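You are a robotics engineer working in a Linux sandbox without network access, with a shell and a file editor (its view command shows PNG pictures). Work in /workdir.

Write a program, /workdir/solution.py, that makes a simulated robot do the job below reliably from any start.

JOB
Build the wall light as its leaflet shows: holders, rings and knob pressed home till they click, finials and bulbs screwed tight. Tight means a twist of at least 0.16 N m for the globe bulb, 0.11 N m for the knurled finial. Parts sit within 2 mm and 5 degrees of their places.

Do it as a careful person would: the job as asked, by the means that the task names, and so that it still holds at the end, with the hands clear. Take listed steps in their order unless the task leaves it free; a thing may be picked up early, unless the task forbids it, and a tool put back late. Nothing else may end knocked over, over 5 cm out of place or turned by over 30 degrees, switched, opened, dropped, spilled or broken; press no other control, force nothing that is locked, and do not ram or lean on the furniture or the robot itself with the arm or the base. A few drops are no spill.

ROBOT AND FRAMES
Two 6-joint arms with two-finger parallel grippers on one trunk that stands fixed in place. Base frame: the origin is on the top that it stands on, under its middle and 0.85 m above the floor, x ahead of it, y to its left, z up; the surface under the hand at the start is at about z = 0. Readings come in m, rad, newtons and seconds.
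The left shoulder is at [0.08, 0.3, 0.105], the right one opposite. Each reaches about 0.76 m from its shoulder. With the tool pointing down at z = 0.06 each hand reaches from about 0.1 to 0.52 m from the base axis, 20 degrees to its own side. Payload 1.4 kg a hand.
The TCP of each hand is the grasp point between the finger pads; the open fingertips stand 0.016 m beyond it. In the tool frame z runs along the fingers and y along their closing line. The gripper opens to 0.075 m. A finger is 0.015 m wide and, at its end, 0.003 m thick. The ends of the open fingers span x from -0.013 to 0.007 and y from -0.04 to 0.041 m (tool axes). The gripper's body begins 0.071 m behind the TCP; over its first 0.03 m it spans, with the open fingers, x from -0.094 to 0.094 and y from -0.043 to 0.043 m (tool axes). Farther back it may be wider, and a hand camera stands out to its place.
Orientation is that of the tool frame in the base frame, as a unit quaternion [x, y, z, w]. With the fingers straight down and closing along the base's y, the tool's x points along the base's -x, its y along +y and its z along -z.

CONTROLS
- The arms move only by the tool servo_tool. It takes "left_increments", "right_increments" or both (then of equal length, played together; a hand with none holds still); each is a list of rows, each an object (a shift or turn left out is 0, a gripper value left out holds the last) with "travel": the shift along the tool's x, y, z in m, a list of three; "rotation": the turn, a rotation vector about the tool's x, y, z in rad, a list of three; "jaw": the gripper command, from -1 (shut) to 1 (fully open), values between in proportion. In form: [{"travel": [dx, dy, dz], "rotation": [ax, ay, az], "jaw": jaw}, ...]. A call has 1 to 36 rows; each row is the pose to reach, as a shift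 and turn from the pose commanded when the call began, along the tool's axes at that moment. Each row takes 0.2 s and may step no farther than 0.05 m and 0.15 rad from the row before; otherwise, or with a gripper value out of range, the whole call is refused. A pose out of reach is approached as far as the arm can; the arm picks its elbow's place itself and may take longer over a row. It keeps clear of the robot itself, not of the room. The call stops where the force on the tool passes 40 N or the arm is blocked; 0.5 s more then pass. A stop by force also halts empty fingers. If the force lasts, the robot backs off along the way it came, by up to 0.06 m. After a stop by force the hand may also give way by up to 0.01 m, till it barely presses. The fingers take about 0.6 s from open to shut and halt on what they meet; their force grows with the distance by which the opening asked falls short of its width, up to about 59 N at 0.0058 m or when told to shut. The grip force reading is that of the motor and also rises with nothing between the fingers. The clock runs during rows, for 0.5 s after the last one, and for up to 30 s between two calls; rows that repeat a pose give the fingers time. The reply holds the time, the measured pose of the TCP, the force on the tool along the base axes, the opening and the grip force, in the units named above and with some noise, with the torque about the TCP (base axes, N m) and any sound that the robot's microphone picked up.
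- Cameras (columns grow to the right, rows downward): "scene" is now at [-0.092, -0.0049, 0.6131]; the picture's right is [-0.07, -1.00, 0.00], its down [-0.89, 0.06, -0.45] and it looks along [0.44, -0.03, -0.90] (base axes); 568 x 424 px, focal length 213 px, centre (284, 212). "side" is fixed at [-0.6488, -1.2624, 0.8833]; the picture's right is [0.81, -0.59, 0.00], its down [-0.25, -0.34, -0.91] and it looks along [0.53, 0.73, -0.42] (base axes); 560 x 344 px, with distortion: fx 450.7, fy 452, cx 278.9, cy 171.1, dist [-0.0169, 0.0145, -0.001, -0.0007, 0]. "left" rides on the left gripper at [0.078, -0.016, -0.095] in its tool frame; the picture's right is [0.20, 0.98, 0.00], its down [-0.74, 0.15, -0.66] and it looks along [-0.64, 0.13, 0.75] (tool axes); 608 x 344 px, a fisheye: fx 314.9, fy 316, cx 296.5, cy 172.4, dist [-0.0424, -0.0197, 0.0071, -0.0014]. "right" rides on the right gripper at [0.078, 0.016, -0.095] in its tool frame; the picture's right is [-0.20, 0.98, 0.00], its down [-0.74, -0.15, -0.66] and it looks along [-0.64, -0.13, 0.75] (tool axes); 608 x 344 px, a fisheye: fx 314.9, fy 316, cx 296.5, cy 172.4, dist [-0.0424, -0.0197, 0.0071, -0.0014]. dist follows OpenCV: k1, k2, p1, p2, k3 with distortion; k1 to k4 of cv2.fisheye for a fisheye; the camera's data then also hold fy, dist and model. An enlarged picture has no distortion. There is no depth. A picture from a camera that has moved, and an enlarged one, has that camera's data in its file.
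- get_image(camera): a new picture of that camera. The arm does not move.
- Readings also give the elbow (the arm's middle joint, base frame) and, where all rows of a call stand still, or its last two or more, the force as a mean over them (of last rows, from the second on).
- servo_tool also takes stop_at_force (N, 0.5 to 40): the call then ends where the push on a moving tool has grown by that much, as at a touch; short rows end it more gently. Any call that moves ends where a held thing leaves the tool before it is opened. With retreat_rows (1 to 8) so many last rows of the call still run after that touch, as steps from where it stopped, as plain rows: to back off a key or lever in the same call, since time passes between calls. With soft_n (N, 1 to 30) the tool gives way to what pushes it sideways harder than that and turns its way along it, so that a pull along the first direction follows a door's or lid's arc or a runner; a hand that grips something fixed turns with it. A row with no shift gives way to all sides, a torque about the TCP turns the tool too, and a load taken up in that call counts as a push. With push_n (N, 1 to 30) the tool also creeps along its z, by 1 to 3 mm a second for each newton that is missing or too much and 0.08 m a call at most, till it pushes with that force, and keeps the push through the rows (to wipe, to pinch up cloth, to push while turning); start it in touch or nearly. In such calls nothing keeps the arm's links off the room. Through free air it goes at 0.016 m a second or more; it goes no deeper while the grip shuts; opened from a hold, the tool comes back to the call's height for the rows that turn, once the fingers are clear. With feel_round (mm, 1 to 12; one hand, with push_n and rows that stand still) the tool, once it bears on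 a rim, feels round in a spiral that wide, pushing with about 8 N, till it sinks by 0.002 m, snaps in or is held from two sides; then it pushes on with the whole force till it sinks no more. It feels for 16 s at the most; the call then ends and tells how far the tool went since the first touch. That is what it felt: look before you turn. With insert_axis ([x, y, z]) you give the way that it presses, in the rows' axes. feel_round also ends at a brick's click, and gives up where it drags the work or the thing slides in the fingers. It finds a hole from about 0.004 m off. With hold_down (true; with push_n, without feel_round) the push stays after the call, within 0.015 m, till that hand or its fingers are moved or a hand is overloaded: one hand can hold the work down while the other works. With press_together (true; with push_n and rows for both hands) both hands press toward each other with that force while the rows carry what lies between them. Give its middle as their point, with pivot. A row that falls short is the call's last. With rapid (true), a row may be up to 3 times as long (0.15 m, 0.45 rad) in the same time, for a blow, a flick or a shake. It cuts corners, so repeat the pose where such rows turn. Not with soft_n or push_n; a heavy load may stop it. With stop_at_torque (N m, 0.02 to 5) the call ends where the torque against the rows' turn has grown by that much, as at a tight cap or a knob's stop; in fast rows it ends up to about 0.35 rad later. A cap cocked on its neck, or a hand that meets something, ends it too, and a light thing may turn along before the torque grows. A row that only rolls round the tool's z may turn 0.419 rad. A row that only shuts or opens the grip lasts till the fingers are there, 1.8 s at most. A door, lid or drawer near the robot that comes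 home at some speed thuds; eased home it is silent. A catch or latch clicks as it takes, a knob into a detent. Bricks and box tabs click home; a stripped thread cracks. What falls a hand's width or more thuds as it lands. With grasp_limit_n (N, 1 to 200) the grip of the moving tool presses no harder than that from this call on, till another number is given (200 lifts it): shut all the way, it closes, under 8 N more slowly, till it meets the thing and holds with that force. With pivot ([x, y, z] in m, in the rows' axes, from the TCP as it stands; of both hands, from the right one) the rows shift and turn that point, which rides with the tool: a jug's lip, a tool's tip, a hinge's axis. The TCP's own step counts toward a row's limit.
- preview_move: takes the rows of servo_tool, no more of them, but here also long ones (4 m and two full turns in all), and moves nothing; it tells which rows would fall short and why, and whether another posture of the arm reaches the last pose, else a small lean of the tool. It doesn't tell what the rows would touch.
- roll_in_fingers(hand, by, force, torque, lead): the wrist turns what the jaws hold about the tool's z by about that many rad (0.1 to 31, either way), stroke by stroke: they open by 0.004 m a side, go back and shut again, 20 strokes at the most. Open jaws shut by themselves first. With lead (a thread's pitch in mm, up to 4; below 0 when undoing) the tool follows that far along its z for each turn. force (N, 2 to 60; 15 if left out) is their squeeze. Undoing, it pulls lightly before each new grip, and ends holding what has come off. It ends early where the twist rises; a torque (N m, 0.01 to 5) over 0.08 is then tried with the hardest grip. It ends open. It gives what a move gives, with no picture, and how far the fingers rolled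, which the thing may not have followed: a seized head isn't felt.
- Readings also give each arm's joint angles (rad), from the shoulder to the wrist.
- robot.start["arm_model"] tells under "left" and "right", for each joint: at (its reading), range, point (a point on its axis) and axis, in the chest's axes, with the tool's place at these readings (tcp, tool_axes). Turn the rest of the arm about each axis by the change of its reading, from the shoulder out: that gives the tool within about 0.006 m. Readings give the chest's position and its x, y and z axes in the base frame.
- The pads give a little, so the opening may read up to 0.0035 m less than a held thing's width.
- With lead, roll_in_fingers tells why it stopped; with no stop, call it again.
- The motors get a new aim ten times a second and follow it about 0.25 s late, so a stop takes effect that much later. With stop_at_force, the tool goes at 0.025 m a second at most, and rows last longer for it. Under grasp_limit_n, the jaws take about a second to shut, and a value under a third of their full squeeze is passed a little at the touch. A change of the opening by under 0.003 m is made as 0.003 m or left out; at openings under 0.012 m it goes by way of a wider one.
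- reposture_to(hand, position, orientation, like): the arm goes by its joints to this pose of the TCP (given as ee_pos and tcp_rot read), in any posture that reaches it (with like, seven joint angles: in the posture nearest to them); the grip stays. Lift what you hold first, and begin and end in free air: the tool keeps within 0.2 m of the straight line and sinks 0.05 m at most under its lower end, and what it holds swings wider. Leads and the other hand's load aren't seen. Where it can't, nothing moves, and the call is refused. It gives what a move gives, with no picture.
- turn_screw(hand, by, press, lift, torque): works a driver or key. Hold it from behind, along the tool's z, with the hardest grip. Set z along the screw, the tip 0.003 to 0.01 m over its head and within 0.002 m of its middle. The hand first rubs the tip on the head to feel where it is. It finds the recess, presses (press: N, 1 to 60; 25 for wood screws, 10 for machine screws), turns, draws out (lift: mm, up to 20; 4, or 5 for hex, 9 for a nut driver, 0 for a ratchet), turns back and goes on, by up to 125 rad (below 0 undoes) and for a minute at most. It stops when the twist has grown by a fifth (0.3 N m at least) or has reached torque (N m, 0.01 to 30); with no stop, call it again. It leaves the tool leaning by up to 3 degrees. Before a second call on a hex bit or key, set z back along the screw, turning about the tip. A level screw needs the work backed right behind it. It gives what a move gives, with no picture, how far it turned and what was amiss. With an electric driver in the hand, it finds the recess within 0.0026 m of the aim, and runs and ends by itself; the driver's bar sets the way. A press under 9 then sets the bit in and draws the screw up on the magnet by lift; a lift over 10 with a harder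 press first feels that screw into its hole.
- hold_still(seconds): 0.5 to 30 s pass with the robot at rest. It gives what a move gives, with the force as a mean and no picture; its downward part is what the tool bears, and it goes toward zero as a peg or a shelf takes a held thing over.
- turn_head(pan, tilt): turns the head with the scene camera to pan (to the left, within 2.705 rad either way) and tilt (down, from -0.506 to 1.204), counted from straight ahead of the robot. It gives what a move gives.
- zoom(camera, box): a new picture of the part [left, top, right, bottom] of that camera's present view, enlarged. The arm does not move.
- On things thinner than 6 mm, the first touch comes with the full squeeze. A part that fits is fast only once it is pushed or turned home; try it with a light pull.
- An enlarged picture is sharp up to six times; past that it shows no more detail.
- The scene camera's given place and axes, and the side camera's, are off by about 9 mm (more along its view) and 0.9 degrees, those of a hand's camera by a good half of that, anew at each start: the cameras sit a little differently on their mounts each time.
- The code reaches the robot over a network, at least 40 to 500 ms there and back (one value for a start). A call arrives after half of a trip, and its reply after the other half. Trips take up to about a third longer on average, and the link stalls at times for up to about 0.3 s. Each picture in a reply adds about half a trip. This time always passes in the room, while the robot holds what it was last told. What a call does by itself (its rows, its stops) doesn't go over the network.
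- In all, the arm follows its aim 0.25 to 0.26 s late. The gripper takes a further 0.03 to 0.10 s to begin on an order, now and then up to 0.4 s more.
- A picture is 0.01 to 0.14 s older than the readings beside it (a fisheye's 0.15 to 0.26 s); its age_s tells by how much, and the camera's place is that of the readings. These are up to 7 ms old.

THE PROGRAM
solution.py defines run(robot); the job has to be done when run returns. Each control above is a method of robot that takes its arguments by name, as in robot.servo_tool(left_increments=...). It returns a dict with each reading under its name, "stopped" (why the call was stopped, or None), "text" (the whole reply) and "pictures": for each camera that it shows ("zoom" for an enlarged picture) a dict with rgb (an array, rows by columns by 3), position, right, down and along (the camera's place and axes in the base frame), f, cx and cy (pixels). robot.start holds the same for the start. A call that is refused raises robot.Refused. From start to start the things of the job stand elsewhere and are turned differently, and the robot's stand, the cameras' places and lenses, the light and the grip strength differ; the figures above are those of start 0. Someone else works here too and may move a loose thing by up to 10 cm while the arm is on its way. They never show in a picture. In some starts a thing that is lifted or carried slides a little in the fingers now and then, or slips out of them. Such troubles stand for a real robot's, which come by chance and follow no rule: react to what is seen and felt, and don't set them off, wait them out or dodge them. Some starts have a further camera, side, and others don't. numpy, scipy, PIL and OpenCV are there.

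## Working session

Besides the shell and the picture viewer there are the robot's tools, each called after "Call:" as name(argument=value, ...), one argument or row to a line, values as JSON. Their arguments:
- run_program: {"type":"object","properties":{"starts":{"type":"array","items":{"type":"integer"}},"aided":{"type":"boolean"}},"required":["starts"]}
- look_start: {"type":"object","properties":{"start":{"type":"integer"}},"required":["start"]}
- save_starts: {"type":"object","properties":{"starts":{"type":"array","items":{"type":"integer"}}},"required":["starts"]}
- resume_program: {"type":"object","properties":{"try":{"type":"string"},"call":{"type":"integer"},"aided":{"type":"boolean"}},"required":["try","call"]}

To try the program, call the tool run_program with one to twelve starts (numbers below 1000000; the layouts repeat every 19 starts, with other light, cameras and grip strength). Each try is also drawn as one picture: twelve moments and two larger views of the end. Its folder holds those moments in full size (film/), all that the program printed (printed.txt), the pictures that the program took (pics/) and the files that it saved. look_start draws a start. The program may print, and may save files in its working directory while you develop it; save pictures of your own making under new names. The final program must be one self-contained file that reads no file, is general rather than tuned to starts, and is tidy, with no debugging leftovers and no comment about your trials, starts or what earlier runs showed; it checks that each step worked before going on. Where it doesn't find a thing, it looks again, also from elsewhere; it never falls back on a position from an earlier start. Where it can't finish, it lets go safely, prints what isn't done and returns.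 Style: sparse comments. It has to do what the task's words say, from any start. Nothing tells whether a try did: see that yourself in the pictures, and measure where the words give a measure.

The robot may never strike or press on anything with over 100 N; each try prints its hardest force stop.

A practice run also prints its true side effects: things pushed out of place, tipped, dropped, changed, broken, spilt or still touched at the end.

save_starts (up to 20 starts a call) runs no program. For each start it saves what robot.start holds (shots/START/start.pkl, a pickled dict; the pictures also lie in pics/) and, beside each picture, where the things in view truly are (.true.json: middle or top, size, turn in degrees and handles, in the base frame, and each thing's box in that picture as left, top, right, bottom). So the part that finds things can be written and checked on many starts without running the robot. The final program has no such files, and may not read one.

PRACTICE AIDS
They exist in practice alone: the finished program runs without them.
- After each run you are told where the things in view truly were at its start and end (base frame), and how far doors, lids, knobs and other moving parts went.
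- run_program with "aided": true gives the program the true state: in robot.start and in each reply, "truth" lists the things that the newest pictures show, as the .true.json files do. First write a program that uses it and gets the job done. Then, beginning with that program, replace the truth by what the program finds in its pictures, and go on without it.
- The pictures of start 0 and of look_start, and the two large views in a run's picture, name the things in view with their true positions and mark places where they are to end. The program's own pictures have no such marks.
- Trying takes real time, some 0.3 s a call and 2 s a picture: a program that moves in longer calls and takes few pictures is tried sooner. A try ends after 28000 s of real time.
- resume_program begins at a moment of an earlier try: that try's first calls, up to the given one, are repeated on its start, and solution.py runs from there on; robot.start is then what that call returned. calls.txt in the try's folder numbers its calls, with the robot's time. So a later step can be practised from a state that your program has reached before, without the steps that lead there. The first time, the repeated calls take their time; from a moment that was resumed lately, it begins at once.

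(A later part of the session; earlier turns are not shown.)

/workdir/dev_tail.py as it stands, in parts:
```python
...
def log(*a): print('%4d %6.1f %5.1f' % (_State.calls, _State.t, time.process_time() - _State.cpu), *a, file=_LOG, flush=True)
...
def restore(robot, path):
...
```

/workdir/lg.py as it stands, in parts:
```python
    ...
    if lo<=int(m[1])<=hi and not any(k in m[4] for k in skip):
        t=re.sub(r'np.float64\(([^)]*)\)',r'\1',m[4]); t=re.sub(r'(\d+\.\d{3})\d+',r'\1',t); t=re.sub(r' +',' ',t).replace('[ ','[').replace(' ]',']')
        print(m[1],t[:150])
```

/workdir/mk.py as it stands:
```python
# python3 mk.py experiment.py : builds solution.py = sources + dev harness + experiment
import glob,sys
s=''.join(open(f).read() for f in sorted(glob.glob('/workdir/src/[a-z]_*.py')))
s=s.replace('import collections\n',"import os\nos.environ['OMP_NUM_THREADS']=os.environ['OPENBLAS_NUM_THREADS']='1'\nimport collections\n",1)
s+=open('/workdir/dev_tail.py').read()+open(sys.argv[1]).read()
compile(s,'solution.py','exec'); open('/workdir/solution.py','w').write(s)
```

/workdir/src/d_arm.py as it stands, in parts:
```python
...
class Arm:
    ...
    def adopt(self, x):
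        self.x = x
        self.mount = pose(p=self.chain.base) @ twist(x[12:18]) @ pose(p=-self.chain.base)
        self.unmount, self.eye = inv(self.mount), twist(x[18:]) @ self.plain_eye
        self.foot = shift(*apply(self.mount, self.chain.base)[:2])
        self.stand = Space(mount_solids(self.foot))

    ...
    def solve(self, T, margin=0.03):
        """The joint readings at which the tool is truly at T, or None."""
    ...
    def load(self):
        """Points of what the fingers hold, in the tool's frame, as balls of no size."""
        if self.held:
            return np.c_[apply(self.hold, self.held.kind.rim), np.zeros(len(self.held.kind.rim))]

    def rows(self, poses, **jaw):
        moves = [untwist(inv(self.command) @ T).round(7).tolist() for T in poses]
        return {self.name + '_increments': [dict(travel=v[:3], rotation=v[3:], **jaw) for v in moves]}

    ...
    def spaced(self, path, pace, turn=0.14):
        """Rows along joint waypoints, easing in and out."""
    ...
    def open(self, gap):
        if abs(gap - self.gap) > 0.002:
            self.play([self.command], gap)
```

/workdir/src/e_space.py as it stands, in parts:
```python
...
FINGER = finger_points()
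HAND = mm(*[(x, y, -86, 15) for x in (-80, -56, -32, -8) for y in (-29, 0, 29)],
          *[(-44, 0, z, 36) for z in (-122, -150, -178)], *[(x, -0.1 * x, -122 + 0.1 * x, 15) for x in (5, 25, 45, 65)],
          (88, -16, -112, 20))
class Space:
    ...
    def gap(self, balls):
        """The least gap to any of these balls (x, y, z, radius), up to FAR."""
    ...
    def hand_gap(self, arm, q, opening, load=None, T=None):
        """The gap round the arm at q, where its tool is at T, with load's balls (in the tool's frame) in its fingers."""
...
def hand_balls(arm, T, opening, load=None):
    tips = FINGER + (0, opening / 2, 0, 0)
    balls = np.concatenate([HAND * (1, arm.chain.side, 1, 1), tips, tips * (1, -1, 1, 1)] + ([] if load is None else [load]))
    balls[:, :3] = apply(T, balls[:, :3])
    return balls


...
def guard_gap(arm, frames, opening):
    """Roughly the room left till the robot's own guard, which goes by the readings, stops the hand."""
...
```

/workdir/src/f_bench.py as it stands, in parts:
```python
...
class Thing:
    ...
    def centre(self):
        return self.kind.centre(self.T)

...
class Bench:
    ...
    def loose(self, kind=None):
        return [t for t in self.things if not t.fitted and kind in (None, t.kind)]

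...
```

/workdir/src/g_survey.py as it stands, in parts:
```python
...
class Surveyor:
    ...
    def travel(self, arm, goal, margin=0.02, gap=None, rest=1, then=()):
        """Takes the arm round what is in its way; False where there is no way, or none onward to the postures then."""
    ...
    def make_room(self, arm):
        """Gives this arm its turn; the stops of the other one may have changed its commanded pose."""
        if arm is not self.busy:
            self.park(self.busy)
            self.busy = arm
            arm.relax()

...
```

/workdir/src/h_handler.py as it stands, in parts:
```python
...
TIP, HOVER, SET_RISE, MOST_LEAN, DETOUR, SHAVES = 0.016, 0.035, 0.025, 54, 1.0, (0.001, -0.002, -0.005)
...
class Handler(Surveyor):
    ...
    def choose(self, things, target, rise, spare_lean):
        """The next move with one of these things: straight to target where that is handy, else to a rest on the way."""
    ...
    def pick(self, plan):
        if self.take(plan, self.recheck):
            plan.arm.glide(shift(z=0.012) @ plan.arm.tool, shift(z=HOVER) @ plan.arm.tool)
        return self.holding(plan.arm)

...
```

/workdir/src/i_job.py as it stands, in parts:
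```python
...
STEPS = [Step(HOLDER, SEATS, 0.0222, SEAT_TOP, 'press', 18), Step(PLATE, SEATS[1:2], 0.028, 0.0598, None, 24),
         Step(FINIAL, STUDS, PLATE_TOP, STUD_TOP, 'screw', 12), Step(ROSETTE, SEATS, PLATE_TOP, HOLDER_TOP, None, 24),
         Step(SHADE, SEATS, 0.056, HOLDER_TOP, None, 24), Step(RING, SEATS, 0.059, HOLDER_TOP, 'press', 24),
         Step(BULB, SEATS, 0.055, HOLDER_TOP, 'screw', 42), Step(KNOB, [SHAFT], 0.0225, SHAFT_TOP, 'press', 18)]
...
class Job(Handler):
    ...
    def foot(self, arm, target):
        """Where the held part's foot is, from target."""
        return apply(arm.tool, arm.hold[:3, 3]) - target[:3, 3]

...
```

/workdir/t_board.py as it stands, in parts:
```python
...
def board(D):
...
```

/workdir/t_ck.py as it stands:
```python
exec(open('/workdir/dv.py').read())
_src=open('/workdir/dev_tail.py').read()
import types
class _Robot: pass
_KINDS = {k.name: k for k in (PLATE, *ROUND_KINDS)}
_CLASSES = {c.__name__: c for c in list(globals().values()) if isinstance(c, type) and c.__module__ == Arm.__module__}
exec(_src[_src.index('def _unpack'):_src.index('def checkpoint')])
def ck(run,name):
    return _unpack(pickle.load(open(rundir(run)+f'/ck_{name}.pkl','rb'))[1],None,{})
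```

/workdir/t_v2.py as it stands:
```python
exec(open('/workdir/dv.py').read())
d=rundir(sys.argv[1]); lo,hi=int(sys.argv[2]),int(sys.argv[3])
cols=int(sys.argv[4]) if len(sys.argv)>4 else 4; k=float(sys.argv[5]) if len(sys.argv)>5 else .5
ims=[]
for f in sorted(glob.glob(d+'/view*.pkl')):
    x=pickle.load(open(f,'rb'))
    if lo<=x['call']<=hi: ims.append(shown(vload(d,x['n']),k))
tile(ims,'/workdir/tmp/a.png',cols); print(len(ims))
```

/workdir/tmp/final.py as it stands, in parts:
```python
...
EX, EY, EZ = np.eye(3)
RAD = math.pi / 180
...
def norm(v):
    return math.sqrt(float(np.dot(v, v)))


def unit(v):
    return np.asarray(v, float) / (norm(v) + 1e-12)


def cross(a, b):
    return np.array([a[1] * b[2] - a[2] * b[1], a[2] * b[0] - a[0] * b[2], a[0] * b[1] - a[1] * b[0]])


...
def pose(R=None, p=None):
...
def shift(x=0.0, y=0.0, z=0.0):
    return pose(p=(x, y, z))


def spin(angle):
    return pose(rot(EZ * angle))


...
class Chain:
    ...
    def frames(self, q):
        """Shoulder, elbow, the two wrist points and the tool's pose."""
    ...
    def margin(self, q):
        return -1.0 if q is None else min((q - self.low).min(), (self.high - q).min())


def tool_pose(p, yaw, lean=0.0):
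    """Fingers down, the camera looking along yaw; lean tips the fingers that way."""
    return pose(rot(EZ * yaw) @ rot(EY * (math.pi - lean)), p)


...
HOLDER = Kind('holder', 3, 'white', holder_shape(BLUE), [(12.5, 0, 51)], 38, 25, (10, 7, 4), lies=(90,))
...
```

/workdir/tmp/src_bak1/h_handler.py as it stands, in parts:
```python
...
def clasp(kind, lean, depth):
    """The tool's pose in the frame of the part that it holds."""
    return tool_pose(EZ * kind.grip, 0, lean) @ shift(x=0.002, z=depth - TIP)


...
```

```bash
cd /workdir && cat > t_l17.py <<'E'
exec(open('t_ck.py').read())
import sys
for run in ('48:131','47:112','43:93'):
    j=ck(run,'survey'); b=j.bench
    for a in j.arms: a.adopt(a.x); a.refused=[]
    t=min(b.loose(HOLDER),key=lambda t:norm(t.centre[:2]-(0.137,0.283)))
    print(run,t.centre*1e3,t.T[:3,2].round(2),'foot',j.arms[0].foot[:2,3]*1e3)
    y=unit(cross(EZ,t.T[:3,2])); T=pose(np.c_[cross(y,t.T[:3,2]),y,t.T[:3,2]],t.T[:3,3])
    res=[]
    for arm in j.arms:
        space=b.space(arm,[t],others=False)
        for grip in (0.008,0.013,0.0255,0.038,0.043):
          for lean in range(30,151,12):
            for sg in (1,-1):
              for roll in (-1,-0.75,-0.5,-0.25,0,0.25,0.5,0.75,1):
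               for half in (0,math.pi):
                for depth in (0.004,0.001):
                    tool=T@spin(half+roll)@tool_pose(EZ*grip,0,sg*lean*RAD)@shift(x=0.002,z=depth-TIP)
                    if tool[2,2]>-0.3: continue
                    q=arm.solve(tool,0.05); top=arm.solve(shift(z=0.035)@tool,0.04)
                    if q is None or top is None: continue
                    g=min(space.hand_gap(arm,q,0.031,T=tool),space.hand_gap(arm,top,0.031))
                    gg=min(guard_gap(arm,arm.chain.frames(v),0.031) for v in (q,top))
                    res.append((round(g*1e3,1),round(gg*1e3,1),arm.name,grip,sg*lean,roll,depth,round(arm.chain.margin(q),2)))
    for key in sorted({(r[2],r[3],r[6]) for r in res}):
        print('  ',key,sorted([r for r in res if (r[2],r[3],r[6])==key])[-2:])
E
time python3 t_l17.py 2>&1 | sed 's/np.float64//g' | cut -c1-200
```

```text
48:131 [138.6887 280.1877  12.7731] [0.31 0.95 0.02] foot [ 73.6562 293.128 ]
   ('left', 0.008, 0.001) [(-0.9, 8.5, 'left', 0.008, 90, 0.5, 0.001, (0.28)), (-0.1, 9.2, 'left', 0.008, 102, 0.5, 0.001, (0.25))]
   ('left', 0.008, 0.004) [(-2.3, 3.8, 'left', 0.008, -90, 0.5, 0.004, (0.32)), (-2.3, 7.3, 'left', 0.008, 90, 0.5, 0.004, (0.3))]
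   ('left', 0.013, 0.001) [(-0.8, 8.5, 'left', 0.013, 90, 0.5, 0.001, (0.29)), (-0.6, 9.0, 'left', 0.013, 102, 0.5, 0.001, (0.25))]
   ('left', 0.013, 0.004) [(-2.3, 3.5, 'left', 0.013, -90, 0.5, 0.004, (0.31)), (-2.3, 7.3, 'left', 0.013, 90, 0.5, 0.004, (0.3))]
   ('left', 0.0255, 0.001) [(-0.3, 6.7, 'left', 0.0255, 66, 0.5, 0.001, (0.32)), (-0.3, 8.2, 'left', 0.0255, 78, 0.5, 0.001, (0.32))]
   ('left', 0.0255, 0.004) [(-2.3, 7.8, 'left', 0.0255, 90, 0.5, 0.004, (0.31)), (-2.2, 7.0, 'left', 0.0255, 78, 0.5, 0.004, (0.33))]
   ('left', 0.038, 0.001) [(1.4, 9.8, 'left', 0.038, 78, 0.5, 0.001, (0.32)), (2.3, 9.0, 'left', 0.038, 66, 0.5, 0.001, (0.32))]
   ('left', 0.038, 0.004) [(-0.9, 8.9, 'left', 0.038, 90, 0.5, 0.004, (0.32)), (-0.7, 5.0, 'left', 0.038, -90, 0.5, 0.004, (0.29))]
   ('left', 0.043, 0.001) [(2.8, 10.9, 'left', 0.043, 78, 0.5, 0.001, (0.32)), (2.9, 8.6, 'left', 0.043, -78, 0.5, 0.001, (0.24))]
   ('left', 0.043, 0.004) [(0.6, 9.9, 'left', 0.043, 90, 0.5, 0.004, (0.32)), (0.8, 5.9, 'left', 0.043, -90, 0.5, 0.004, (0.29))]
   ('right', 0.008, 0.001) [(-10.2, -10.2, 'right', 0.008, 126, 0.5, 0.001, (1.2)), (-9.6, -9.6, 'right', 0.008, 114, 0.5, 0.001, (0.9))]
   ('right', 0.008, 0.004) [(-13.6, -11.2, 'right', 0.008, 126, 0.5, 0.004, (1.2)), (-10.7, -10.7, 'right', 0.008, 114, 0.5, 0.004, (0.91))]
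   ('right', 0.013, 0.001) [(-10.1, -10.1, 'right', 0.013, 126, 0.5, 0.001, (1.19)), (-9.5, -9.5, 'right', 0.013, 114, 0.5, 0.001, (0.88))]
   ('right', 0.013, 0.004) [(-13.3, -11.0, 'right', 0.013, 126, 0.5, 0.004, (1.2)), (-10.5, -10.5, 'right', 0.013, 114, 0.5, 0.004, (0.88))]
   ('right', 0.0255, 0.001) [(-7.7, -7.7, 'right', 0.0255, 126, 0.5, 0.001, (1.19)), (-7.1, -7.1, 'right', 0.0255, 114, 0.5, 0.001, (0.72))]
   ('right', 0.0255, 0.004) [(-12.5, -8.2, 'right', 0.0255, 126, 0.5, 0.004, (1.19)), (-8.5, -7.7, 'right', 0.0255, 114, 0.5, 0.004, (0.72))]
   ('right', 0.038, 0.001) [(-9.4, -9.4, 'right', 0.038, 138, 0.5, 0.001, (1.3)), (-7.4, -7.4, 'right', 0.038, 126, 0.5, 0.001, (1.16))]
   ('right', 0.038, 0.004) [(-14.6, -10.5, 'right', 0.038, 138, 0.5, 0.004, (1.3)), (-11.8, -8.5, 'right', 0.038, 126, 0.5, 0.004, (1.15))]
   ('right', 0.043, 0.001) [(-10.2, -10.2, 'right', 0.043, 138, 0.5, 0.001, (1.3)), (-7.7, -7.7, 'right', 0.043, 126, 0.5, 0.001, (1.12))]
   ('right', 0.043, 0.004) [(-14.2, -11.3, 'right', 0.043, 138, 0.5, 0.004, (1.3)), (-11.4, -8.9, 'right', 0.043, 126, 0.5, 0.004, (1.11))]
47:112 [139.742  276.9806  12.5715] [ 0.33  0.94 -0.01] foot [ 76.0377 292.4721]
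   ('left', 0.008, 0.001) [(-0.6, 8.5, 'left', 0.008, 102, 0.5, 0.001, (0.25)), (-0.3, 7.0, 'left', 0.008, 114, 0.5, 0.001, (0.2))]
   ('left', 0.008, 0.004) [(-2.9, 3.7, 'left', 0.008, -90, 0.5, 0.004, (0.31)), (-2.8, 6.5, 'left', 0.008, 90, 0.5, 0.004, (0.3))]
   ('left', 0.013, 0.001) [(-1.3, 7.7, 'left', 0.013, 114, 0.5, 0.001, (0.21)), (-1.1, 8.3, 'left', 0.013, 102, 0.5, 0.001, (0.26))]
   ('left', 0.013, 0.004) [(-2.9, 6.4, 'left', 0.013, 90, 0.5, 0.004, (0.3)), (-2.8, 3.3, 'left', 0.013, -90, 0.5, 0.004, (0.31))]
   ('left', 0.0255, 0.001) [(-1.0, 5.7, 'left', 0.0255, -78, 0.5, 0.001, (0.25)), (-1.0, 7.1, 'left', 0.0255, 78, 0.5, 0.001, (0.32))]
   ('left', 0.0255, 0.004) [(-2.9, 3.8, 'left', 0.0255, -90, 0.5, 0.004, (0.3)), (-2.9, 6.7, 'left', 0.0255, 90, 0.5, 0.004, (0.31))]
   ('left', 0.038, 0.001) [(0.6, 8.5, 'left', 0.038, 78, 0.5, 0.001, (0.32)), (0.9, 7.7, 'left', 0.038, 66, 0.5, 0.001, (0.32))]
   ('left', 0.038, 0.004) [(-1.7, 7.6, 'left', 0.038, 90, 0.5, 0.004, (0.32)), (-1.6, 4.5, 'left', 0.038, -90, 0.5, 0.004, (0.29))]
   ('left', 0.043, 0.001) [(1.9, 9.5, 'left', 0.043, 78, 0.5, 0.001, (0.33)), (2.0, 8.0, 'left', 0.043, -78, 0.5, 0.001, (0.24))]
   ('left', 0.043, 0.004) [(-0.4, 8.6, 'left', 0.043, 90, 0.5, 0.004, (0.33)), (-0.2, 5.3, 'left', 0.043, -90, 0.5, 0.004, (0.29))]
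   ('right', 0.008, 0.001) [(-9.8, -9.8, 'right', 0.008, 126, 0.5, 0.001, (1.2)), (-9.1, -9.1, 'right', 0.008, 114, 0.5, 0.001, (0.86))]
   ('right', 0.008, 0.004) [(-12.5, -10.8, 'right', 0.008, 126, 0.5, 0.004, (1.2)), (-10.3, -10.3, 'right', 0.008, 114, 0.5, 0.004, (0.86))]
   ('right', 0.013, 0.001) [(-9.6, -9.6, 'right', 0.013, 126, 0.5, 0.001, (1.2)), (-9.0, -9.0, 'right', 0.013, 114, 0.5, 0.001, (0.83))]
   ('right', 0.013, 0.004) [(-12.6, -10.5, 'right', 0.013, 126, 0.5, 0.004, (1.2)), (-10.0, -10.0, 'right', 0.013, 114, 0.5, 0.004, (0.82))]
   ('right', 0.0255, 0.001) [(-7.1, -7.1, 'right', 0.0255, 126, 0.5, 0.001, (1.2)), (-6.5, -6.5, 'right', 0.0255, 114, 0.5, 0.001, (0.66))]
   ('right', 0.0255, 0.004) [(-12.9, -7.5, 'right', 0.0255, 126, 0.5, 0.004, (1.2)), (-8.8, -7.2, 'right', 0.0255, 114, 0.5, 0.004, (0.65))]
   ('right', 0.038, 0.001) [(-9.2, -9.2, 'right', 0.038, 138, 0.5, 0.001, (1.3)), (-7.0, -7.0, 'right', 0.038, 126, 0.5, 0.001, (1.13))]
   ('right', 0.038, 0.004) [(-16.2, -10.4, 'right', 0.038, 138, 0.5, 0.004, (1.31)), (-13.2, -8.1, 'right', 0.038, 126, 0.5, 0.004, (1.12))]
   ('right', 0.043, 0.001) [(-10.0, -10.0, 'right', 0.043, 138, 0.5, 0.001, (1.3)), (-7.4, -7.4, 'right', 0.043, 126, 0.5, 0.001, (1.08))]
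   ('right', 0.043, 0.004) [(-16.3, -11.0, 'right', 0.043, 138, 0.5, 0.004, (1.3)), (-13.4, -8.6, 'right', 0.043, 126, 0.5, 0.004, (1.07))]
43:93 [133.7212 284.0518  12.9931] [0.29 0.96 0.01] foot [ 69.62   297.4462]
   ('left', 0.008, 0.001) [(-1.3, 8.3, 'left', 0.008, 90, 0.5, 0.001, (0.28)), (-0.5, 9.1, 'left', 0.008, 102, 0.5, 0.001, (0.24))]
   ('left', 0.008, 0.004) [(-2.8, 4.4, 'left', 0.008, -90, 0.5, 0.004, (0.31)), (-2.8, 7.1, 'left', 0.008, 90, 0.5, 0.004, (0.29))]
   ('left', 0.013, 0.001) [(-1.4, 8.2, 'left', 0.013, 90, 0.5, 0.001, (0.28)), (-1.0, 8.8, 'left', 0.013, 102, 0.5, 0.001, (0.25))]
   ('left', 0.013, 0.004) [(-2.9, 3.9, 'left', 0.013, -90, 0.5, 0.004, (0.31)), (-2.9, 7.0, 'left', 0.013, 90, 0.5, 0.004, (0.29))]
   ('left', 0.0255, 0.001) [(-1.0, 8.5, 'left', 0.0255, 90, 0.75, 0.001, (0.23)), (-0.9, 5.9, 'left', 0.0255, -90, 0.75, 0.001, (0.22))]
   ('left', 0.0255, 0.004) [(-2.5, 5.0, 'left', 0.0255, -78, 0.5, 0.004, (0.26)), (-2.5, 6.6, 'left', 0.0255, 78, 0.5, 0.004, (0.32))]
   ('left', 0.038, 0.001) [(0.4, 9.2, 'left', 0.038, 78, 0.5, 0.001, (0.31)), (1.3, 8.5, 'left', 0.038, 66, 0.5, 0.001, (0.32))]
   ('left', 0.038, 0.004) [(-1.1, 6.4, 'left', 0.038, -78, 0.5, 0.004, (0.25)), (-1.1, 7.9, 'left', 0.038, 78, 0.5, 0.004, (0.33))]
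   ('left', 0.043, 0.001) [(1.7, 8.4, 'left', 0.043, -78, 0.5, 0.001, (0.24)), (2.5, 9.6, 'left', 0.043, 66, 0.5, 0.001, (0.31))]
   ('left', 0.043, 0.004) [(-0.4, 5.6, 'left', 0.043, -90, 0.5, 0.004, (0.29)), (-0.3, 8.9, 'left', 0.043, 78, 0.5, 0.004, (0.33))]
   ('right', 0.008, 0.001) [(-10.5, -10.5, 'right', 0.008, 126, 0.5, 0.001, (1.2)), (-9.9, -9.9, 'right', 0.008, 114, 0.5, 0.001, (0.91))]
   ('right', 0.008, 0.004) [(-12.7, -11.6, 'right', 0.008, 126, 0.5, 0.004, (1.2)), (-11.1, -11.1, 'right', 0.008, 114, 0.5, 0.004, (0.91))]
   ('right', 0.013, 0.001) [(-10.6, -10.6, 'right', 0.013, 126, 0.5, 0.001, (1.2)), (-9.9, -9.9, 'right', 0.013, 114, 0.5, 0.001, (0.88))]
   ('right', 0.013, 0.004) [(-12.4, -11.4, 'right', 0.013, 126, 0.5, 0.004, (1.2)), (-11.0, -11.0, 'right', 0.013, 114, 0.5, 0.004, (0.88))]
   ('right', 0.0255, 0.001) [(-8.4, -8.4, 'right', 0.0255, 126, 0.5, 0.001, (1.19)), (-7.7, -7.7, 'right', 0.0255, 114, 0.5, 0.001, (0.74))]
   ('right', 0.0255, 0.004) [(-11.6, -8.8, 'right', 0.0255, 126, 0.5, 0.004, (1.2)), (-8.3, -8.3, 'right', 0.0255, 114, 0.5, 0.004, (0.73))]
   ('right', 0.038, 0.001) [(-9.5, -9.5, 'right', 0.038, 138, 0.5, 0.001, (1.3)), (-7.6, -7.6, 'right', 0.038, 126, 0.5, 0.001, (1.17))]
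   ('right', 0.038, 0.004) [(-13.7, -10.5, 'right', 0.038, 138, 0.5, 0.004, (1.3)), (-10.9, -8.8, 'right', 0.038, 126, 0.5, 0.004, (1.16))]
   ('right', 0.043, 0.001) [(-9.9, 0.2, 'right', 0.043, 114, 0.75, 0.001, (0.65)), (-7.9, -7.9, 'right', 0.043, 126, 0.5, 0.001, (1.13))]
   ('right', 0.043, 0.004) [(-13.4, -11.4, 'right', 0.043, 138, 0.5, 0.004, (1.3)), (-10.6, -9.1, 'right', 0.043, 126, 0.5, 0.004, (1.12))]
real	0m5.298s
user	0m5.407s
sys	0m0.056s
```

```bash
cd /workdir && awk '$1>=76 && $1<=82 || $1>=215 && $1<=226' runs/048_start131/log.txt | grep -v "   bulb\|ring\|shade\|rosette\|finial" | cut -c1-200; cat ex/r1.py | head -20; python3 t_v2.py 48:131 222 275 8 0.26
```

```text
  82  183.2  37.8     holder [138.7 280.2  12.8] axis [0.31 0.95 0.02] score 1.00 sharp 1688 
  82  183.2  37.8     holder [ 81.5 431.8  15.7] axis [-0.48 -0.88  0.02] score 1.00 sharp 2032 
  82  183.2  37.8     holder [ 78.1 512.   16. ] axis [ 0.99  0.15 -0.01] score 1.00 sharp 1981 
  82  183.2  37.8     knob [143.9 473.    9.3] axis [0. 0. 1.] score 0.84 sharp 1852 
  82  183.2  37.8     plate [408.1 386.4  14.2] axis [0. 0. 1.] score 1.00 sharp 1833 
  82  183.2  37.9 == checkpoint survey call 82
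  82  183.2  39.7 plan holder left  cost 3.42 [ 78.09 512.03  15.96] lean 60 1.22 0.035 0.77 0.041 [220.    27.82  25.5 ] 0.001
 216  407.1  68.9    * servo_tool None ["left hand out of reach, approached as far as the arm can: row 1 (row 1: the arm would meet the robot's body; short by 0.008 m and 0.017 rad)"]
 218  408.2  68.9    * servo_tool None ["left hand out of reach, approached as far as the arm can: row 1 (row 1: the arm would meet the robot's body; short by 0.007 m and 0.017 rad)"]
 219  408.2  68.9 at part out of reach [ 1.49  1.55 28.46] [1.2 1.1 1.2]
 220  409.2  68.9    * servo_tool None ["left hand out of reach, approached as far as the arm can: row 1 (row 1: the arm would meet the robot's body; short by 0.009 m and 0.017 rad)"]
 221  409.2  73.7 plan holder left  cost 7.82 [137.15 278.9   15.16] lean -72 3.02 0.031 0.08 0.041 [220.    27.82  12.5 ] -0.002
 223  415.8  73.8    * servo_tool None ["left hand out of reach, approached as far as the arm can: row 4 (row 4: the arm would meet the robot's body; short by 0.005 m and 0.017 rad)"]
 224  416.7  78.6 plan holder left  cost 7.83 [137.15 278.9   15.16] lean 72 2.67 0.031 0.25 0.041 [320.   367.82  17.5 ] -0.002
 225  416.7  78.9    * preview_move None ["left hand would fall short: row 27 (row 27: the arm would meet the robot's body; short by 0.021 m and 5.027 rad; another posture of the arm reaches the last 
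 225  416.7  83.9 plan holder left  cost 7.99 [137.15 278.9   15.16] lean -96 3.21 0.030 0.01 0.041 [220.    27.82  12.5 ] -0.002
 226  416.7  84.0    * preview_move None ["left hand would fall short: row 5, 6, 7 (row 5: the arm would meet the robot's body; short by 0.005 m and 0.017 rad; no clear posture reaches the last pose f
 226  416.7  89.0 plan holder left  cost 8.06 [137.15 278.9   15.16] lean 84 2.90 0.031 0.23 0.041 [320.   367.82  17.5 ] -0.002
def develop(robot):
    job = restore(robot, '/workdir/runs/025_start11/ck_ring2.pkl')
    for t in job.bench.things:
        if t.fitted and t.kind is RING: t.place[2, 3] = 0.059
    job.bench.move_board(job.bench.board); show_things(job.bench)
    go_on(job)
17
```

View /workdir/tmp/a.png

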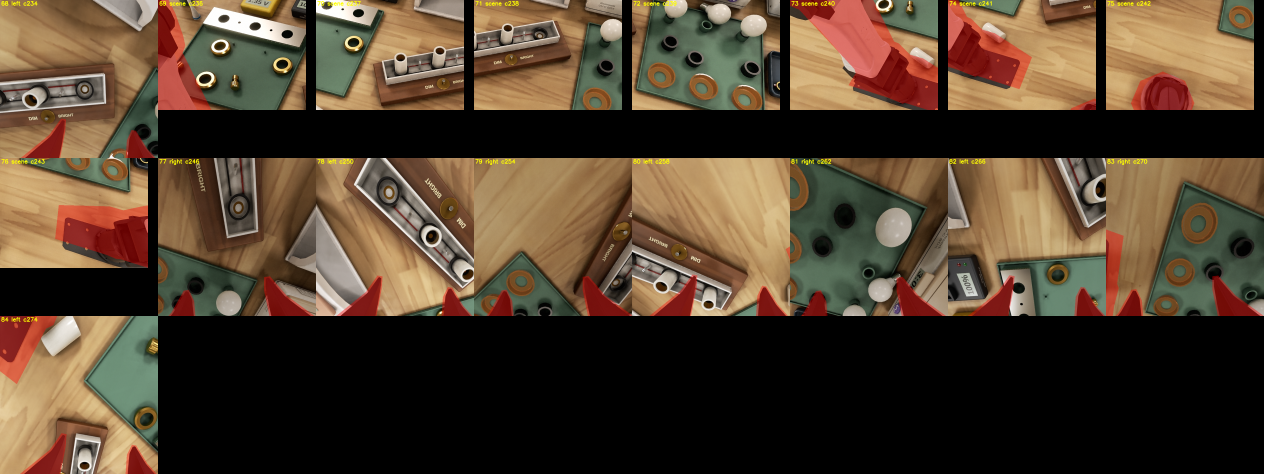

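```bash
cd /workdir && awk '$1>=208 && $1<=216' runs/048_start131/log.txt | cut -c1-220; cat > ex/g2.py <<'E'
def develop(robot):
    job = restore(robot, '/workdir/runs/048_start131/ck_survey.pkl')
    b, arm = job.bench, job.arms[0]
    job.make_room(arm)
    t = min(b.loose(HOLDER), key=lambda t: norm(t.centre[:2] - (0.137, 0.283)))
    y = unit(cross(EZ, t.T[:3, 2])); T = pose(np.c_[cross(y, t.T[:3, 2]), y, t.T[:3, 2]], t.T[:3, 3])
    space, res = b.space(arm, [t], others=False), []
    for sg in (1, -1):
        tools = []
        for grip in (0.008, 0.013, 0.038, 0.043):
            for lean in (54, 66, 78, 90, 102, 114):
                for roll in (0.25, 0.4, 0.5, 0.62, 0.75):
                    for half in (0, math.pi):
                        for depth in (0.004, 0.001):
                            tool = T @ spin(half + roll) @ tool_pose(EZ * grip, 0, sg * lean * RAD) @ shift(x=0.002, z=depth - TIP)
                            q, top = arm.solve(tool, 0.05), arm.solve(shift(z=0.035) @ tool, 0.04)
                            if tool[2, 2] < -0.3 and q is not None and top is not None:
                                tools.append(((grip, sg * lean, roll, depth), tool, q, top))
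        home = next(x for x in tools if x[0][:3] == (0.038, sg * 90, 0.5))[1]
        log(job.travel(arm, arm.solve(shift(0.04, 0, 0.04) @ home), gap=0.031, rest=2), arm.bias * 1e3)
        for key, tool, q, top in tools:
            out = []
            for v, S in ((top, shift(z=0.035) @ tool), (q, tool)):
                mid = arm.solve(shift(0.04, 0, 0) @ S, 0.0)
                poses = arm.spaced([mid + arm.bias, v + arm.bias], 0.04)
                text = robot.preview_move(**arm.rows(poses))['text']
                m = re.findall(r'short by ([\d.]+) m', text)
                out += [float(m[-1]) if m else 0.0, guard_gap(arm, arm.chain.frames(v + arm.bias), 0.031)]
            res.append((key, out, space.hand_gap(arm, q, 0.031, T=tool), q + arm.bias, top + arm.bias))
    pickle.dump(res, open('guard.pkl', 'wb'))
import re
E
python3 mk.py ex/g2.py
```

```text
 209  402.6  68.9 refind holder [np.float64(0.94)] [-1.54 -1.29  2.39] [0.31 0.95 0.  ] True
 210  404.0  68.9    * servo_tool None ["left hand out of reach, approached as far as the arm can: row 2 (row 2: the arm would meet the robot's body; short by 0.003 m and 0.017 rad)"]
 212  405.0  68.9    * servo_tool None ["left hand out of reach, approached as far as the arm can: row 1 (row 1: the arm would meet the robot's body; short by 0.007 m and 0.017 rad)"]
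 214  406.1  68.9    * servo_tool None ["left hand out of reach, approached as far as the arm can: row 1 (row 1: the arm would meet the robot's body; short by 0.007 m and 0.017 rad)"]
 216  407.1  68.9    * servo_tool None ["left hand out of reach, approached as far as the arm can: row 1 (row 1: the arm would meet the robot's body; short by 0.008 m and 0.017 rad)"]
```

Call:
resume_program(
  try="048_start131",
  call=82,
)

```text
start 131: the program ran to its end; ended at 326 s after 822 calls; force stops 0; side effects: none; picture: runs/049_start131/film.png
truly, at the start (base frame, m): light backboard middle [0.308, 0.086, 0.027], turned -60.0 degrees; rosette middle [0.326, 0.29, 0.011], turned 142.0 degrees; amber shade middle [0.238, -0.124, 0.012], turned -90.0 degrees; rosette middle [0.24, 0.431, 0.011], turned 117.0 degrees; amber shade middle [0.238, -0.212, 0.012], turned -90.0 degrees; rosette middle [0.332, 0.443, 0.011], turned -4.0 degrees; amber shade middle [0.238, -0.3, 0.012], turned -90.0 degrees; cover plate middle [0.408, 0.39, 0.013], turned -90.0 degrees; lamp holder middle [0.082, 0.436, 0.012], turned 152.0 degrees; shade ring middle [0.326, -0.133, 0.013], turned 71.0 degrees; globe bulb middle [0.396, -0.124, 0.042], turned -90.0 degrees; lamp holder middle [0.137, 0.283, 0.012], turned -18.0 degrees; shade ring middle [0.301, -0.19, 0.013], turned 167.0 degrees; globe bulb middle [0.437, -0.221, 0.024], turned 3.0 degrees; lamp holder middle [0.078, 0.516, 0.013], turned 8.0 degrees; shade ring middle [0.312, -0.309, 0.013], turned 23.0 degrees
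truly, at the end (base frame, m): light backboard middle [0.308, 0.086, 0.027], turned -60.0 degrees; rosette middle [0.326, 0.29, 0.011], turned 142.0 degrees; amber shade middle [0.238, -0.124, 0.012], turned -90.0 degrees; rosette middle [0.24, 0.431, 0.011], turned 117.0 degrees; amber shade middle [0.238, -0.212, 0.012], turned -90.0 degrees; rosette middle [0.332, 0.443, 0.011], turned -4.0 degrees; amber shade middle [0.238, -0.3, 0.012], turned -90.0 degrees; cover plate middle [0.408, 0.39, 0.013], turned -90.0 degrees; lamp holder middle [0.082, 0.436, 0.012], turned 152.0 degrees; shade ring middle [0.326, -0.133, 0.013], turned 71.0 degrees; globe bulb middle [0.396, -0.124, 0.042], turned -90.0 degrees; lamp holder middle [0.137, 0.283, 0.012], turned -18.0 degrees; shade ring middle [0.301, -0.19, 0.013], turned 167.0 degrees; globe bulb middle [0.437, -0.221, 0.024], turned 3.0 degrees; lamp holder middle [0.078, 0.516, 0.013], turned 8.0 degrees; shade ring middle [0.312, -0.309, 0.013], turned 23.0 degrees
```

```bash
cd /workdir && grep -v preview runs/049_start131/log.txt | head; cat > tmp/g.py <<'E'
import pickle,collections
res=pickle.load(open('runs/049_start131/guard.pkl','rb'))
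D={r[0]:r for r in res}
for depth in (0.004,0.001):
 for grip in (0.008,0.038,0.043):
  print('depth',depth,'grip',grip,' (short top/bottom | model top/bottom)')
  for lean in (54,66,78,90,102,114,-66,-78,-90,-102):
    s=''
    for roll in (0.25,0.4,0.5,0.62,0.75):
        r=D.get((grip,lean,roll,depth))
        s+=' %2.0f/%-2.0f|%3.0f/%-3.0f '%(r[1][0]*1e3,r[1][2]*1e3,r[1][1]*1e3,r[1][3]*1e3) if r else ' '*15
    if s.strip(): print('%5d'%lean,s)
E
python3 tmp/g.py
```

```text
  85  189.6   0.1 True [-0.01  1.78 -3.45  1.41  2.7   2.55]
 536  268.1   1.9 True [-0.01  1.78  0.87  1.41  2.7   2.55]
 904  268.1   3.1 end
depth 0.004 grip 0.008  (short top/bottom | model top/bottom)
   54  12/5 | -3/-4    4/0 |  2/2     0/0 |  2/2     0/0 |  2/2     0/0 |  2/2   
   66  13/12| -5/-5    0/0 |  4/3     0/0 |  5/4     0/0 |  4/4     0/0 |  4/4   
   78  12/15| -4/-5    4/0 |  5/4     0/0 |  7/6     0/0 |  6/6     0/0 |  6/5   
   90  11/5 | -4/-4    4/0 |  5/5     0/0 |  8/8     0/0 |  8/7     0/0 |  8/7   
  102  12/4 | -3/-4    3/0 |  6/6     0/0 |  9/9     0/0 |  9/8     0/0 |  9/8   
  114                  0/0 |  7/5     0/0 |  9/8                                 
  -66   6/9 | -6/-7   10/7 |  2/1     4/0 |  3/3     0/0 |  3/2                  
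  -78   6/7 | -7/-8    8/7 |  1/1     3/0 |  4/3     0/0 |  4/3     0/0 |  3/3   
  -90   7/9 | -8/-8    8/7 |  1/1     0/0 |  4/3     0/0 |  4/3     0/0 |  4/3   
 -102   4/9 | -5/-8    6/4 |  3/-7    0/10|  3/-5    0/5 |  3/-2    0/0 |  3/2   
depth 0.004 grip 0.038  (short top/bottom | model top/bottom)
   54   0/0 |  7/6     0/0 |  7/7     0/0 |  8/7     0/0 |  8/7     0/0 |  7/7   
   66   4/0 |  7/6     0/0 |  9/8     0/0 |  9/8     0/0 |  9/8     0/0 |  9/8   
   78   7/6 |  1/1     0/0 |  9/9     0/0 | 10/9     0/0 | 10/9     0/0 |  9/9   
   90  11/12| -2/-3    0/0 |  7/6     0/0 | 10/9     0/0 | 10/9     0/0 |  9/8   
  102  13/4 | -3/-3    5/0 |  6/5     0/0 | 10/9     0/0 |  9/8     0/0 |  8/8   
  114   3/3 | -4/-4    5/0 |  5/4     0/0 |  9/8     0/0 |  8/7     0/0 |  7/6   
  -66  12/5 | -3/-4    0/0 |  7/6     0/0 |  7/6                                 
  -78  13/6 | -5/-5    6/5 |  5/4     0/0 |  7/6     0/0 |  6/6     0/0 |  6/5   
  -90   5/9 | -7/-7    7/6 |  2/2     0/0 |  5/4     0/0 |  5/4     0/0 |  5/4   
 -102   4/6 | -9/-9    8/9 |  0/-1    3/4 |  3/2     0/0 |  3/2     0/0 |  3/2   
depth 0.004 grip 0.043  (short top/bottom | model top/bottom)
   54   0/0 |  8/7     0/0 |  9/8     0/0 |  9/8     0/0 |  9/8     0/0 |  9/8   
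   66   0/0 |  9/9     0/0 | 10/9     0/0 | 10/9     0/0 | 10/9     0/0 | 10/10  
   78   4/0 |  3/3     0/0 | 11/10    0/0 | 11/10    0/0 | 11/10    0/0 | 10/10  
   90  10/10| -1/-1    0/0 |  8/7     0/0 | 11/11    0/0 | 11/10    0/0 | 10/9   
  102  13/14| -3/-3    3/0 |  5/5     0/0 | 11/10    0/0 | 10/9     0/0 |  9/9   
  114   5/5 | -4/-4    5/0 |  4/4     0/0 | 10/9     0/0 |  9/8     0/0 |  8/7   
  -66  10/4 | -3/-3    0/0 |  8/7     0/0 |  8/7                                 
  -78  12/6 | -4/-5    5/3 |  5/4     0/0 |  8/7     0/0 |  7/6     0/0 |  7/6   
  -90   5/9 | -6/-7    7/6 |  3/2     0/0 |  6/5     0/0 |  6/5     0/0 |  6/5   
 -102   4/6 | -9/-10   8/7 | -0/-1    3/0 |  4/3     0/0 |  4/3     0/0 |  4/3   
depth 0.001 grip 0.008  (short top/bottom | model top/bottom)
   54  11/5 | -2/-3    0/0 |  3/3     0/0 |  3/3     0/0 |  3/3     0/0 |  4/3   
   66  12/12| -4/-5    0/0 |  5/4     0/0 |  6/5     0/0 |  6/5     0/0 |  6/5   
   78  10/13| -3/-4    0/0 |  6/5     0/0 |  8/7     0/0 |  8/7     0/0 |  8/7   
   90  11/5 | -3/-3    3/0 |  6/6     0/0 | 10/9     0/0 |  9/9     0/0 |  9/9   
  102  10/14| -3/-3    0/0 |  7/7     0/0 | 10/10    0/0 | 10/10                 
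  114                  0/0 |  8/5                                                
  -66   5/7 | -6/-6    8/5 |  3/3     0/0 |  4/4     0/0 |  4/3                  
  -78   4/7 | -6/-7    7/7 |  2/2     0/0 |  5/5     0/0 |  5/4     0/0 |  5/4   
  -90   6/9 | -7/-8    7/7 |  2/2     0/0 |  5/4     0/0 |  5/4     0/0 |  5/5   
 -102  15/7 | -4/-7    5/3 |  4/-5    0/7 |  4/-4    0/4 |  5/-1    0/0 |  5/4   
depth 0.001 grip 0.038  (short top/bottom | model top/bottom)
   54   0/0 |  8/7     0/0 |  8/8     0/0 |  9/8     0/0 |  9/8     0/0 |  9/9   
   66   0/0 |  8/7     0/0 | 10/9     0/0 | 10/9     0/0 | 11/10    0/0 | 11/10  
   78   6/6 |  2/2     0/0 | 11/10    0/0 | 11/10    0/0 | 11/10    0/0 | 11/10  
   90  10/11| -1/-2    0/0 |  8/7     0/0 | 11/11    0/0 | 11/10    0/0 | 11/10  
  102  12/14| -2/-3    0/0 |  7/6     0/0 | 11/10    0/0 | 10/10    0/0 | 10/9   
  114  13/3 | -3/-4    4/0 |  6/5     0/0 |  9/9     0/0 |  9/8                  
  -66  10/4 | -2/-3    0/0 |  8/7                                                
  -78  12/4 | -4/-5    5/4 |  6/5     0/0 |  8/7     0/0 |  8/7                  
  -90   4/9 | -6/-6    6/6 |  3/3     0/0 |  6/6     0/0 |  6/6     0/0 |  6/6   
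 -102   3/6 | -8/-9    7/6 |  1/0     0/0 |  4/3     0/0 |  4/4     0/0 |  4/4   
depth 0.001 grip 0.043  (short top/bottom | model top/bottom)
   54   0/0 |  9/8     0/0 | 10/9     0/0 | 10/10    0/0 | 11/10    0/0 | 11/10  
   66   0/0 | 10/10    0/0 | 11/10    0/0 | 11/11    0/0 | 12/11    0/0 | 12/11  
   78   4/0 |  4/4     0/0 | 12/11    0/0 | 12/11    0/0 | 12/11    0/0 | 12/11  
   90   9/10| -0/-1    0/0 |  8/8     0/0 | 12/12    0/0 | 12/11    0/0 | 12/11  
  102  12/14| -2/-3    0/0 |  6/6     0/0 | 12/11    0/0 | 11/11    0/0 | 11/10  
  114   3/3 | -3/-4    4/0 |  5/5     0/0 | 10/10    0/0 | 10/9                  
  -66   9/13| -1/-3    0/0 |  9/8                                                
  -78  12/4 | -4/-4    4/3 |  6/5     0/0 |  9/8     0/0 |  9/8                  
  -90   4/7 | -6/-6    6/6 |  3/3     0/0 |  7/7     0/0 |  7/6     0/0 |  7/7   
 -102   3/6 | -8/-9    7/6 |  1/0     0/0 |  5/4     0/0 |  5/4     0/0 |  5/5   
```

```bash
cd /workdir && awk '$1>=200 && $1<=209' runs/048_start131/log.txt | cut -c1-220 | tail -8; cat > tmp/r131.py <<'E'
exec(open('t_ck.py').read())
j=ck('48:131','holder1'); j.__class__=Job; b=j.bench
for a in j.arms: a.adopt(a.x); a.refused=[]
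t=min(b.loose(HOLDER),key=lambda t:norm(t.centre[:2]-(0.137,0.283)))
step=STEPS[0]; arm=j.arms[0]; print(arm.bias*1e3)
for k in range(12):
    if k==1: t.T=shift(-0.00154,-0.00129,0.00239)@t.T
    p=j.choose([t],b.board@shift(*step.places[2],step.height),step.rise,step.lean)
    if not p: print('none'); break
    tool=p.pick.tool; q=arm.solve(tool); top=arm.solve(shift(z=HOVER)@tool)
    print('lean %.0f'%(math.atan2(p.clasp[0,2],-p.clasp[2,2])/RAD),'cost %.2f %.2f'%(p.cost,p.pick.cost),'roll %.2f'%math.asin(tool[2,1]),'gap',p.pick.gap,j.least,'guard',[round(guard_gap(arm,arm.chain.frames(v),p.pick.gap)*1e3,1) for v in (q,top)],q.round(2),top.round(2))
    arm.refused.append(top)
E
python3 tmp/r131.py
```

```text
 202  378.4  58.6 board 0.78 595 [-0.53 -0.31 -0.19 -4.11  3.24  0.23]
 202  378.4  58.6 place 0.78 149 (array([-0.21, -0.09,  1.05,  0.36,  7.98, -0.  ]), array([ 0.2 , -0.11]))
 202  378.4  58.6 DONE holder (0.0, 0.013) True
 202  378.4  58.7 == checkpoint holder1 call 202
 202  378.4  63.4 plan holder left  cost 4.46 [138.69 280.19  12.77] lean 60 2.26 0.031 0.77 0.041 [220.    27.82  25.5 ] -0.002
 205  389.5  63.5    * servo_tool None ["left hand out of reach, approached as far as the arm can: row 19 (row 19: the arm would meet the robot's body; short by 0.004 m and 0.0 rad)"]
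 206  390.4  68.4 plan holder left  cost 6.45 [138.69 280.19  12.77] lean -84 2.59 0.031 0.01 0.041 [220.    27.82  12.5 ] -0.002
 209  402.6  68.9 refind holder [np.float64(0.94)] [-1.54 -1.29  2.39] [0.31 0.95 0.  ] True
[-2.2758 -4.7918 -3.3357  0.4713 -1.4861 -2.3953]
lean 60 cost 4.46 2.26 roll 0.25 gap 0.031 -0.002 guard [6.5, 7.2] [-0.65 -0.01  2.51  1.15  1.47  0.69] [-0.65 -0.1   2.43  1.32  1.47  0.7 ]
lean -78 cost 6.91 3.04 roll -0.50 gap 0.031 -0.002 guard [5.4, 6.1] [ 0.24 -0.19  2.51  1.29  1.4  -1.59] [ 0.24 -0.26  2.41  1.46  1.4  -1.59]
lean 72 cost 6.93 2.67 roll 0.50 gap 0.031 -0.002 guard [7.1, 7.8] [-0.35 -0.01  2.47  1.21  1.62  1.05] [-0.35 -0.09  2.38  1.38  1.62  1.05]
lean -90 cost 7.02 3.16 roll -0.50 gap 0.029500000000000002 -0.002 guard [4.5, 5.2] [ 0.49 -0.19  2.53  1.26  1.49 -1.37] [ 0.49 -0.26  2.43  1.43  1.49 -1.37]
lean 84 cost 7.17 2.92 roll 0.50 gap 0.031 -0.002 guard [7.7, 8.4] [-0.16 -0.13  2.49  1.22  1.7   1.21] [-0.16 -0.2   2.39  1.39  1.7   1.21]
lean -102 cost 7.19 3.27 roll -0.50 gap 0.029500000000000002 -0.002 guard [2.3, 3.0] [ 0.72 -0.13  2.54  1.23  1.58 -1.17] [ 0.72 -0.21  2.44  1.4   1.58 -1.17]
lean 96 cost 8.01 3.26 roll 0.50 gap 0.029500000000000002 -0.002 guard [8.3, 8.9] [ 0.07 -0.19  2.51  1.24  1.8   1.4 ] [ 0.07 -0.26  2.4   1.41  1.8   1.4 ]
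lean 54 cost 5.52 3.47 roll 0.00 gap 0.031 -0.005 guard [1.2, 2.0] [-0.85  0.    2.54  1.13  1.35  0.38] [-0.85 -0.1   2.46  1.31  1.34  0.38]
lean 108 cost 9.17 3.61 roll 0.50 gap 0.031 -0.005 guard [6.9, 7.5] [ 0.31 -0.2   2.52  1.28  1.89  1.62] [ 0.31 -0.27  2.41  1.45  1.89  1.62]
none
```

```bash
cd /workdir && cat > tmp/g2.py <<'E'
exec(open('t_ck.py').read())
j=ck('48:131','survey'); arm=j.arms[0]; arm.adopt(arm.x)
res=pickle.load(open('runs/049_start131/guard.pkl','rb'))
rows=[]
for key,out,g,q,top in res:
    for v,s in ((top,out[0]),(q,out[2])):
        sh,el,_,_,T=arm.chain.frames(v); B=hand_balls(arm,T,0.031); up=el-sh
        d=B[:,:3]-sh; d-=np.outer(np.clip(d@up/(up@up),0,1),up); gu=np.linalg.norm(d,axis=1)-B[:,3]-0.03
        gb=np.array([arm.body.gap(B[i:i+1]) for i in range(len(B))])
        zs=np.r_[HAND[:,2],FINGER[:,2],FINGER[:,2]]
        grp=[np.arange(len(B))<12,(np.arange(len(B))>=12)&(np.arange(len(B))<15),(np.arange(len(B))>=15)&(np.arange(len(B))<20),(zs>-0.07)&(zs<-0.03),zs>-0.03]
        rows.append([s*1e3]+[gb[m].min()*1e3 for m in grp]+[gu[m].min()*1e3 for m in grp[:3]])
R=np.array(rows); np.set_printoptions(precision=1,suppress=True,linewidth=200)
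print('cols: short | mount: body roll cam fbase ftip | upper: body roll cam')
print('accepted min',R[R[:,0]==0].min(0)); print('accepted p5',np.percentile(R[R[:,0]==0],5,0))
F=R[R[:,0]>0]; print(F[np.argsort(-F[:,1:].min(1))][:14]); print(F[::14])
E
python3 tmp/g2.py
```

```text
cols: short | mount: body roll cam fbase ftip | upper: body roll cam
accepted min [ 0.  19.5 39.9 40.  -2.4  1.  19.8 45.9 52.7]
accepted p5 [ 0.  22.8 40.  40.   6.1  2.9 24.2 52.3 65.8]
[[ 4.  29.5 40.  40.   8.3 10.3 34.3 71.  65.1]
 [ 3.  23.9 40.  40.   8.3 12.3 34.5 62.4 81.2]
 [ 3.  24.1 40.  40.   7.9 12.2 34.9 61.2 81.9]
 [ 3.  23.6 40.  40.   7.7 11.8 34.1 59.7 82.3]
 [ 4.  25.1 40.  40.   7.6 11.  35.5 60.7 85.7]
 [ 3.  23.6 40.  40.   7.6 11.9 34.1 59.4 83.8]
 [ 4.  22.6 40.  40.   7.1 12.3 31.4 60.3 77.8]
 [ 4.  22.2 40.  40.   7.1 11.1 32.5 60.4 79.2]
 [ 5.  24.4 40.  40.   7.1  9.8 34.9 60.5 83.7]
 [ 5.  22.2 40.  40.   7.  13.  32.1 63.9 77.2]
 [ 3.  22.  40.  40.   6.8 10.1 23.3 47.6 73.8]
 [ 3.  22.6 40.  40.   6.8 13.6 32.5 65.2 76.7]
 [ 4.  22.4 40.  40.   6.7 11.  32.8 59.2 79.9]
 [ 4.  21.7 40.  40.   6.5 12.1 30.6 60.8 76.4]]
[[ 12.   17.1  40.   40.   -4.    1.7  19.3  54.2  56.5]
 [ 11.    9.   36.4  40.   -4.4   7.4  23.2  50.1  70.3]
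 [ 12.   13.7  40.   40.   -4.5   4.3  20.6  54.6  62.1]
 [  3.   23.9  40.   40.    8.3  12.3  34.5  62.4  81.2]
 [  6.   20.   40.   40.    2.1  10.6  20.6  55.2  57.4]
 [  5.   21.1  40.   40.    5.8  11.1  29.3  58.5  75.6]
 [  5.    6.7  21.7  40.   -5.4   6.5   6.8  31.7  50.7]
 [  6.    4.9  38.   40.   -8.9   2.1  18.9  52.   63.3]
 [  7.   18.8  40.   40.    1.    2.4  19.3  52.4  58.6]
 [  4.   36.4  40.   40.   -0.6   2.9  43.1  76.7  76.9]
 [ 12.   20.3  40.   40.  -12.5  -7.2  45.1  79.7  68.7]
 [ 15.    7.2  39.3  40.   -7.6   3.4  21.4  53.   66.8]
 [  7.   18.9  40.   40.    1.9   5.2  19.9  52.3  61.3]
 [ 16.   14.2  30.6  19.2 -19.3 -13.7  17.6  53.2  30.6]
 [ 12.   14.3  39.4  40.   -3.9   6.1  26.6  50.9  79. ]
 [  4.    7.4  35.5  40.   -7.5   4.   22.   49.2  68.3]
 [  3.   24.3  40.   40.    7.4   3.9  30.7  59.9  75.5]
 [ 10.   11.7  40.   40.   -4.9   0.1  43.1  71.9  84.8]
 [  5.    6.3  32.4  40.   -8.1   3.6  20.1  46.3  67.7]
 [  7.   16.5  40.   40.    1.1   6.3  26.3  54.8  71.4]
 [  4.    6.6  40.   40.   -7.8   1.3  32.   60.8  73.9]]
```

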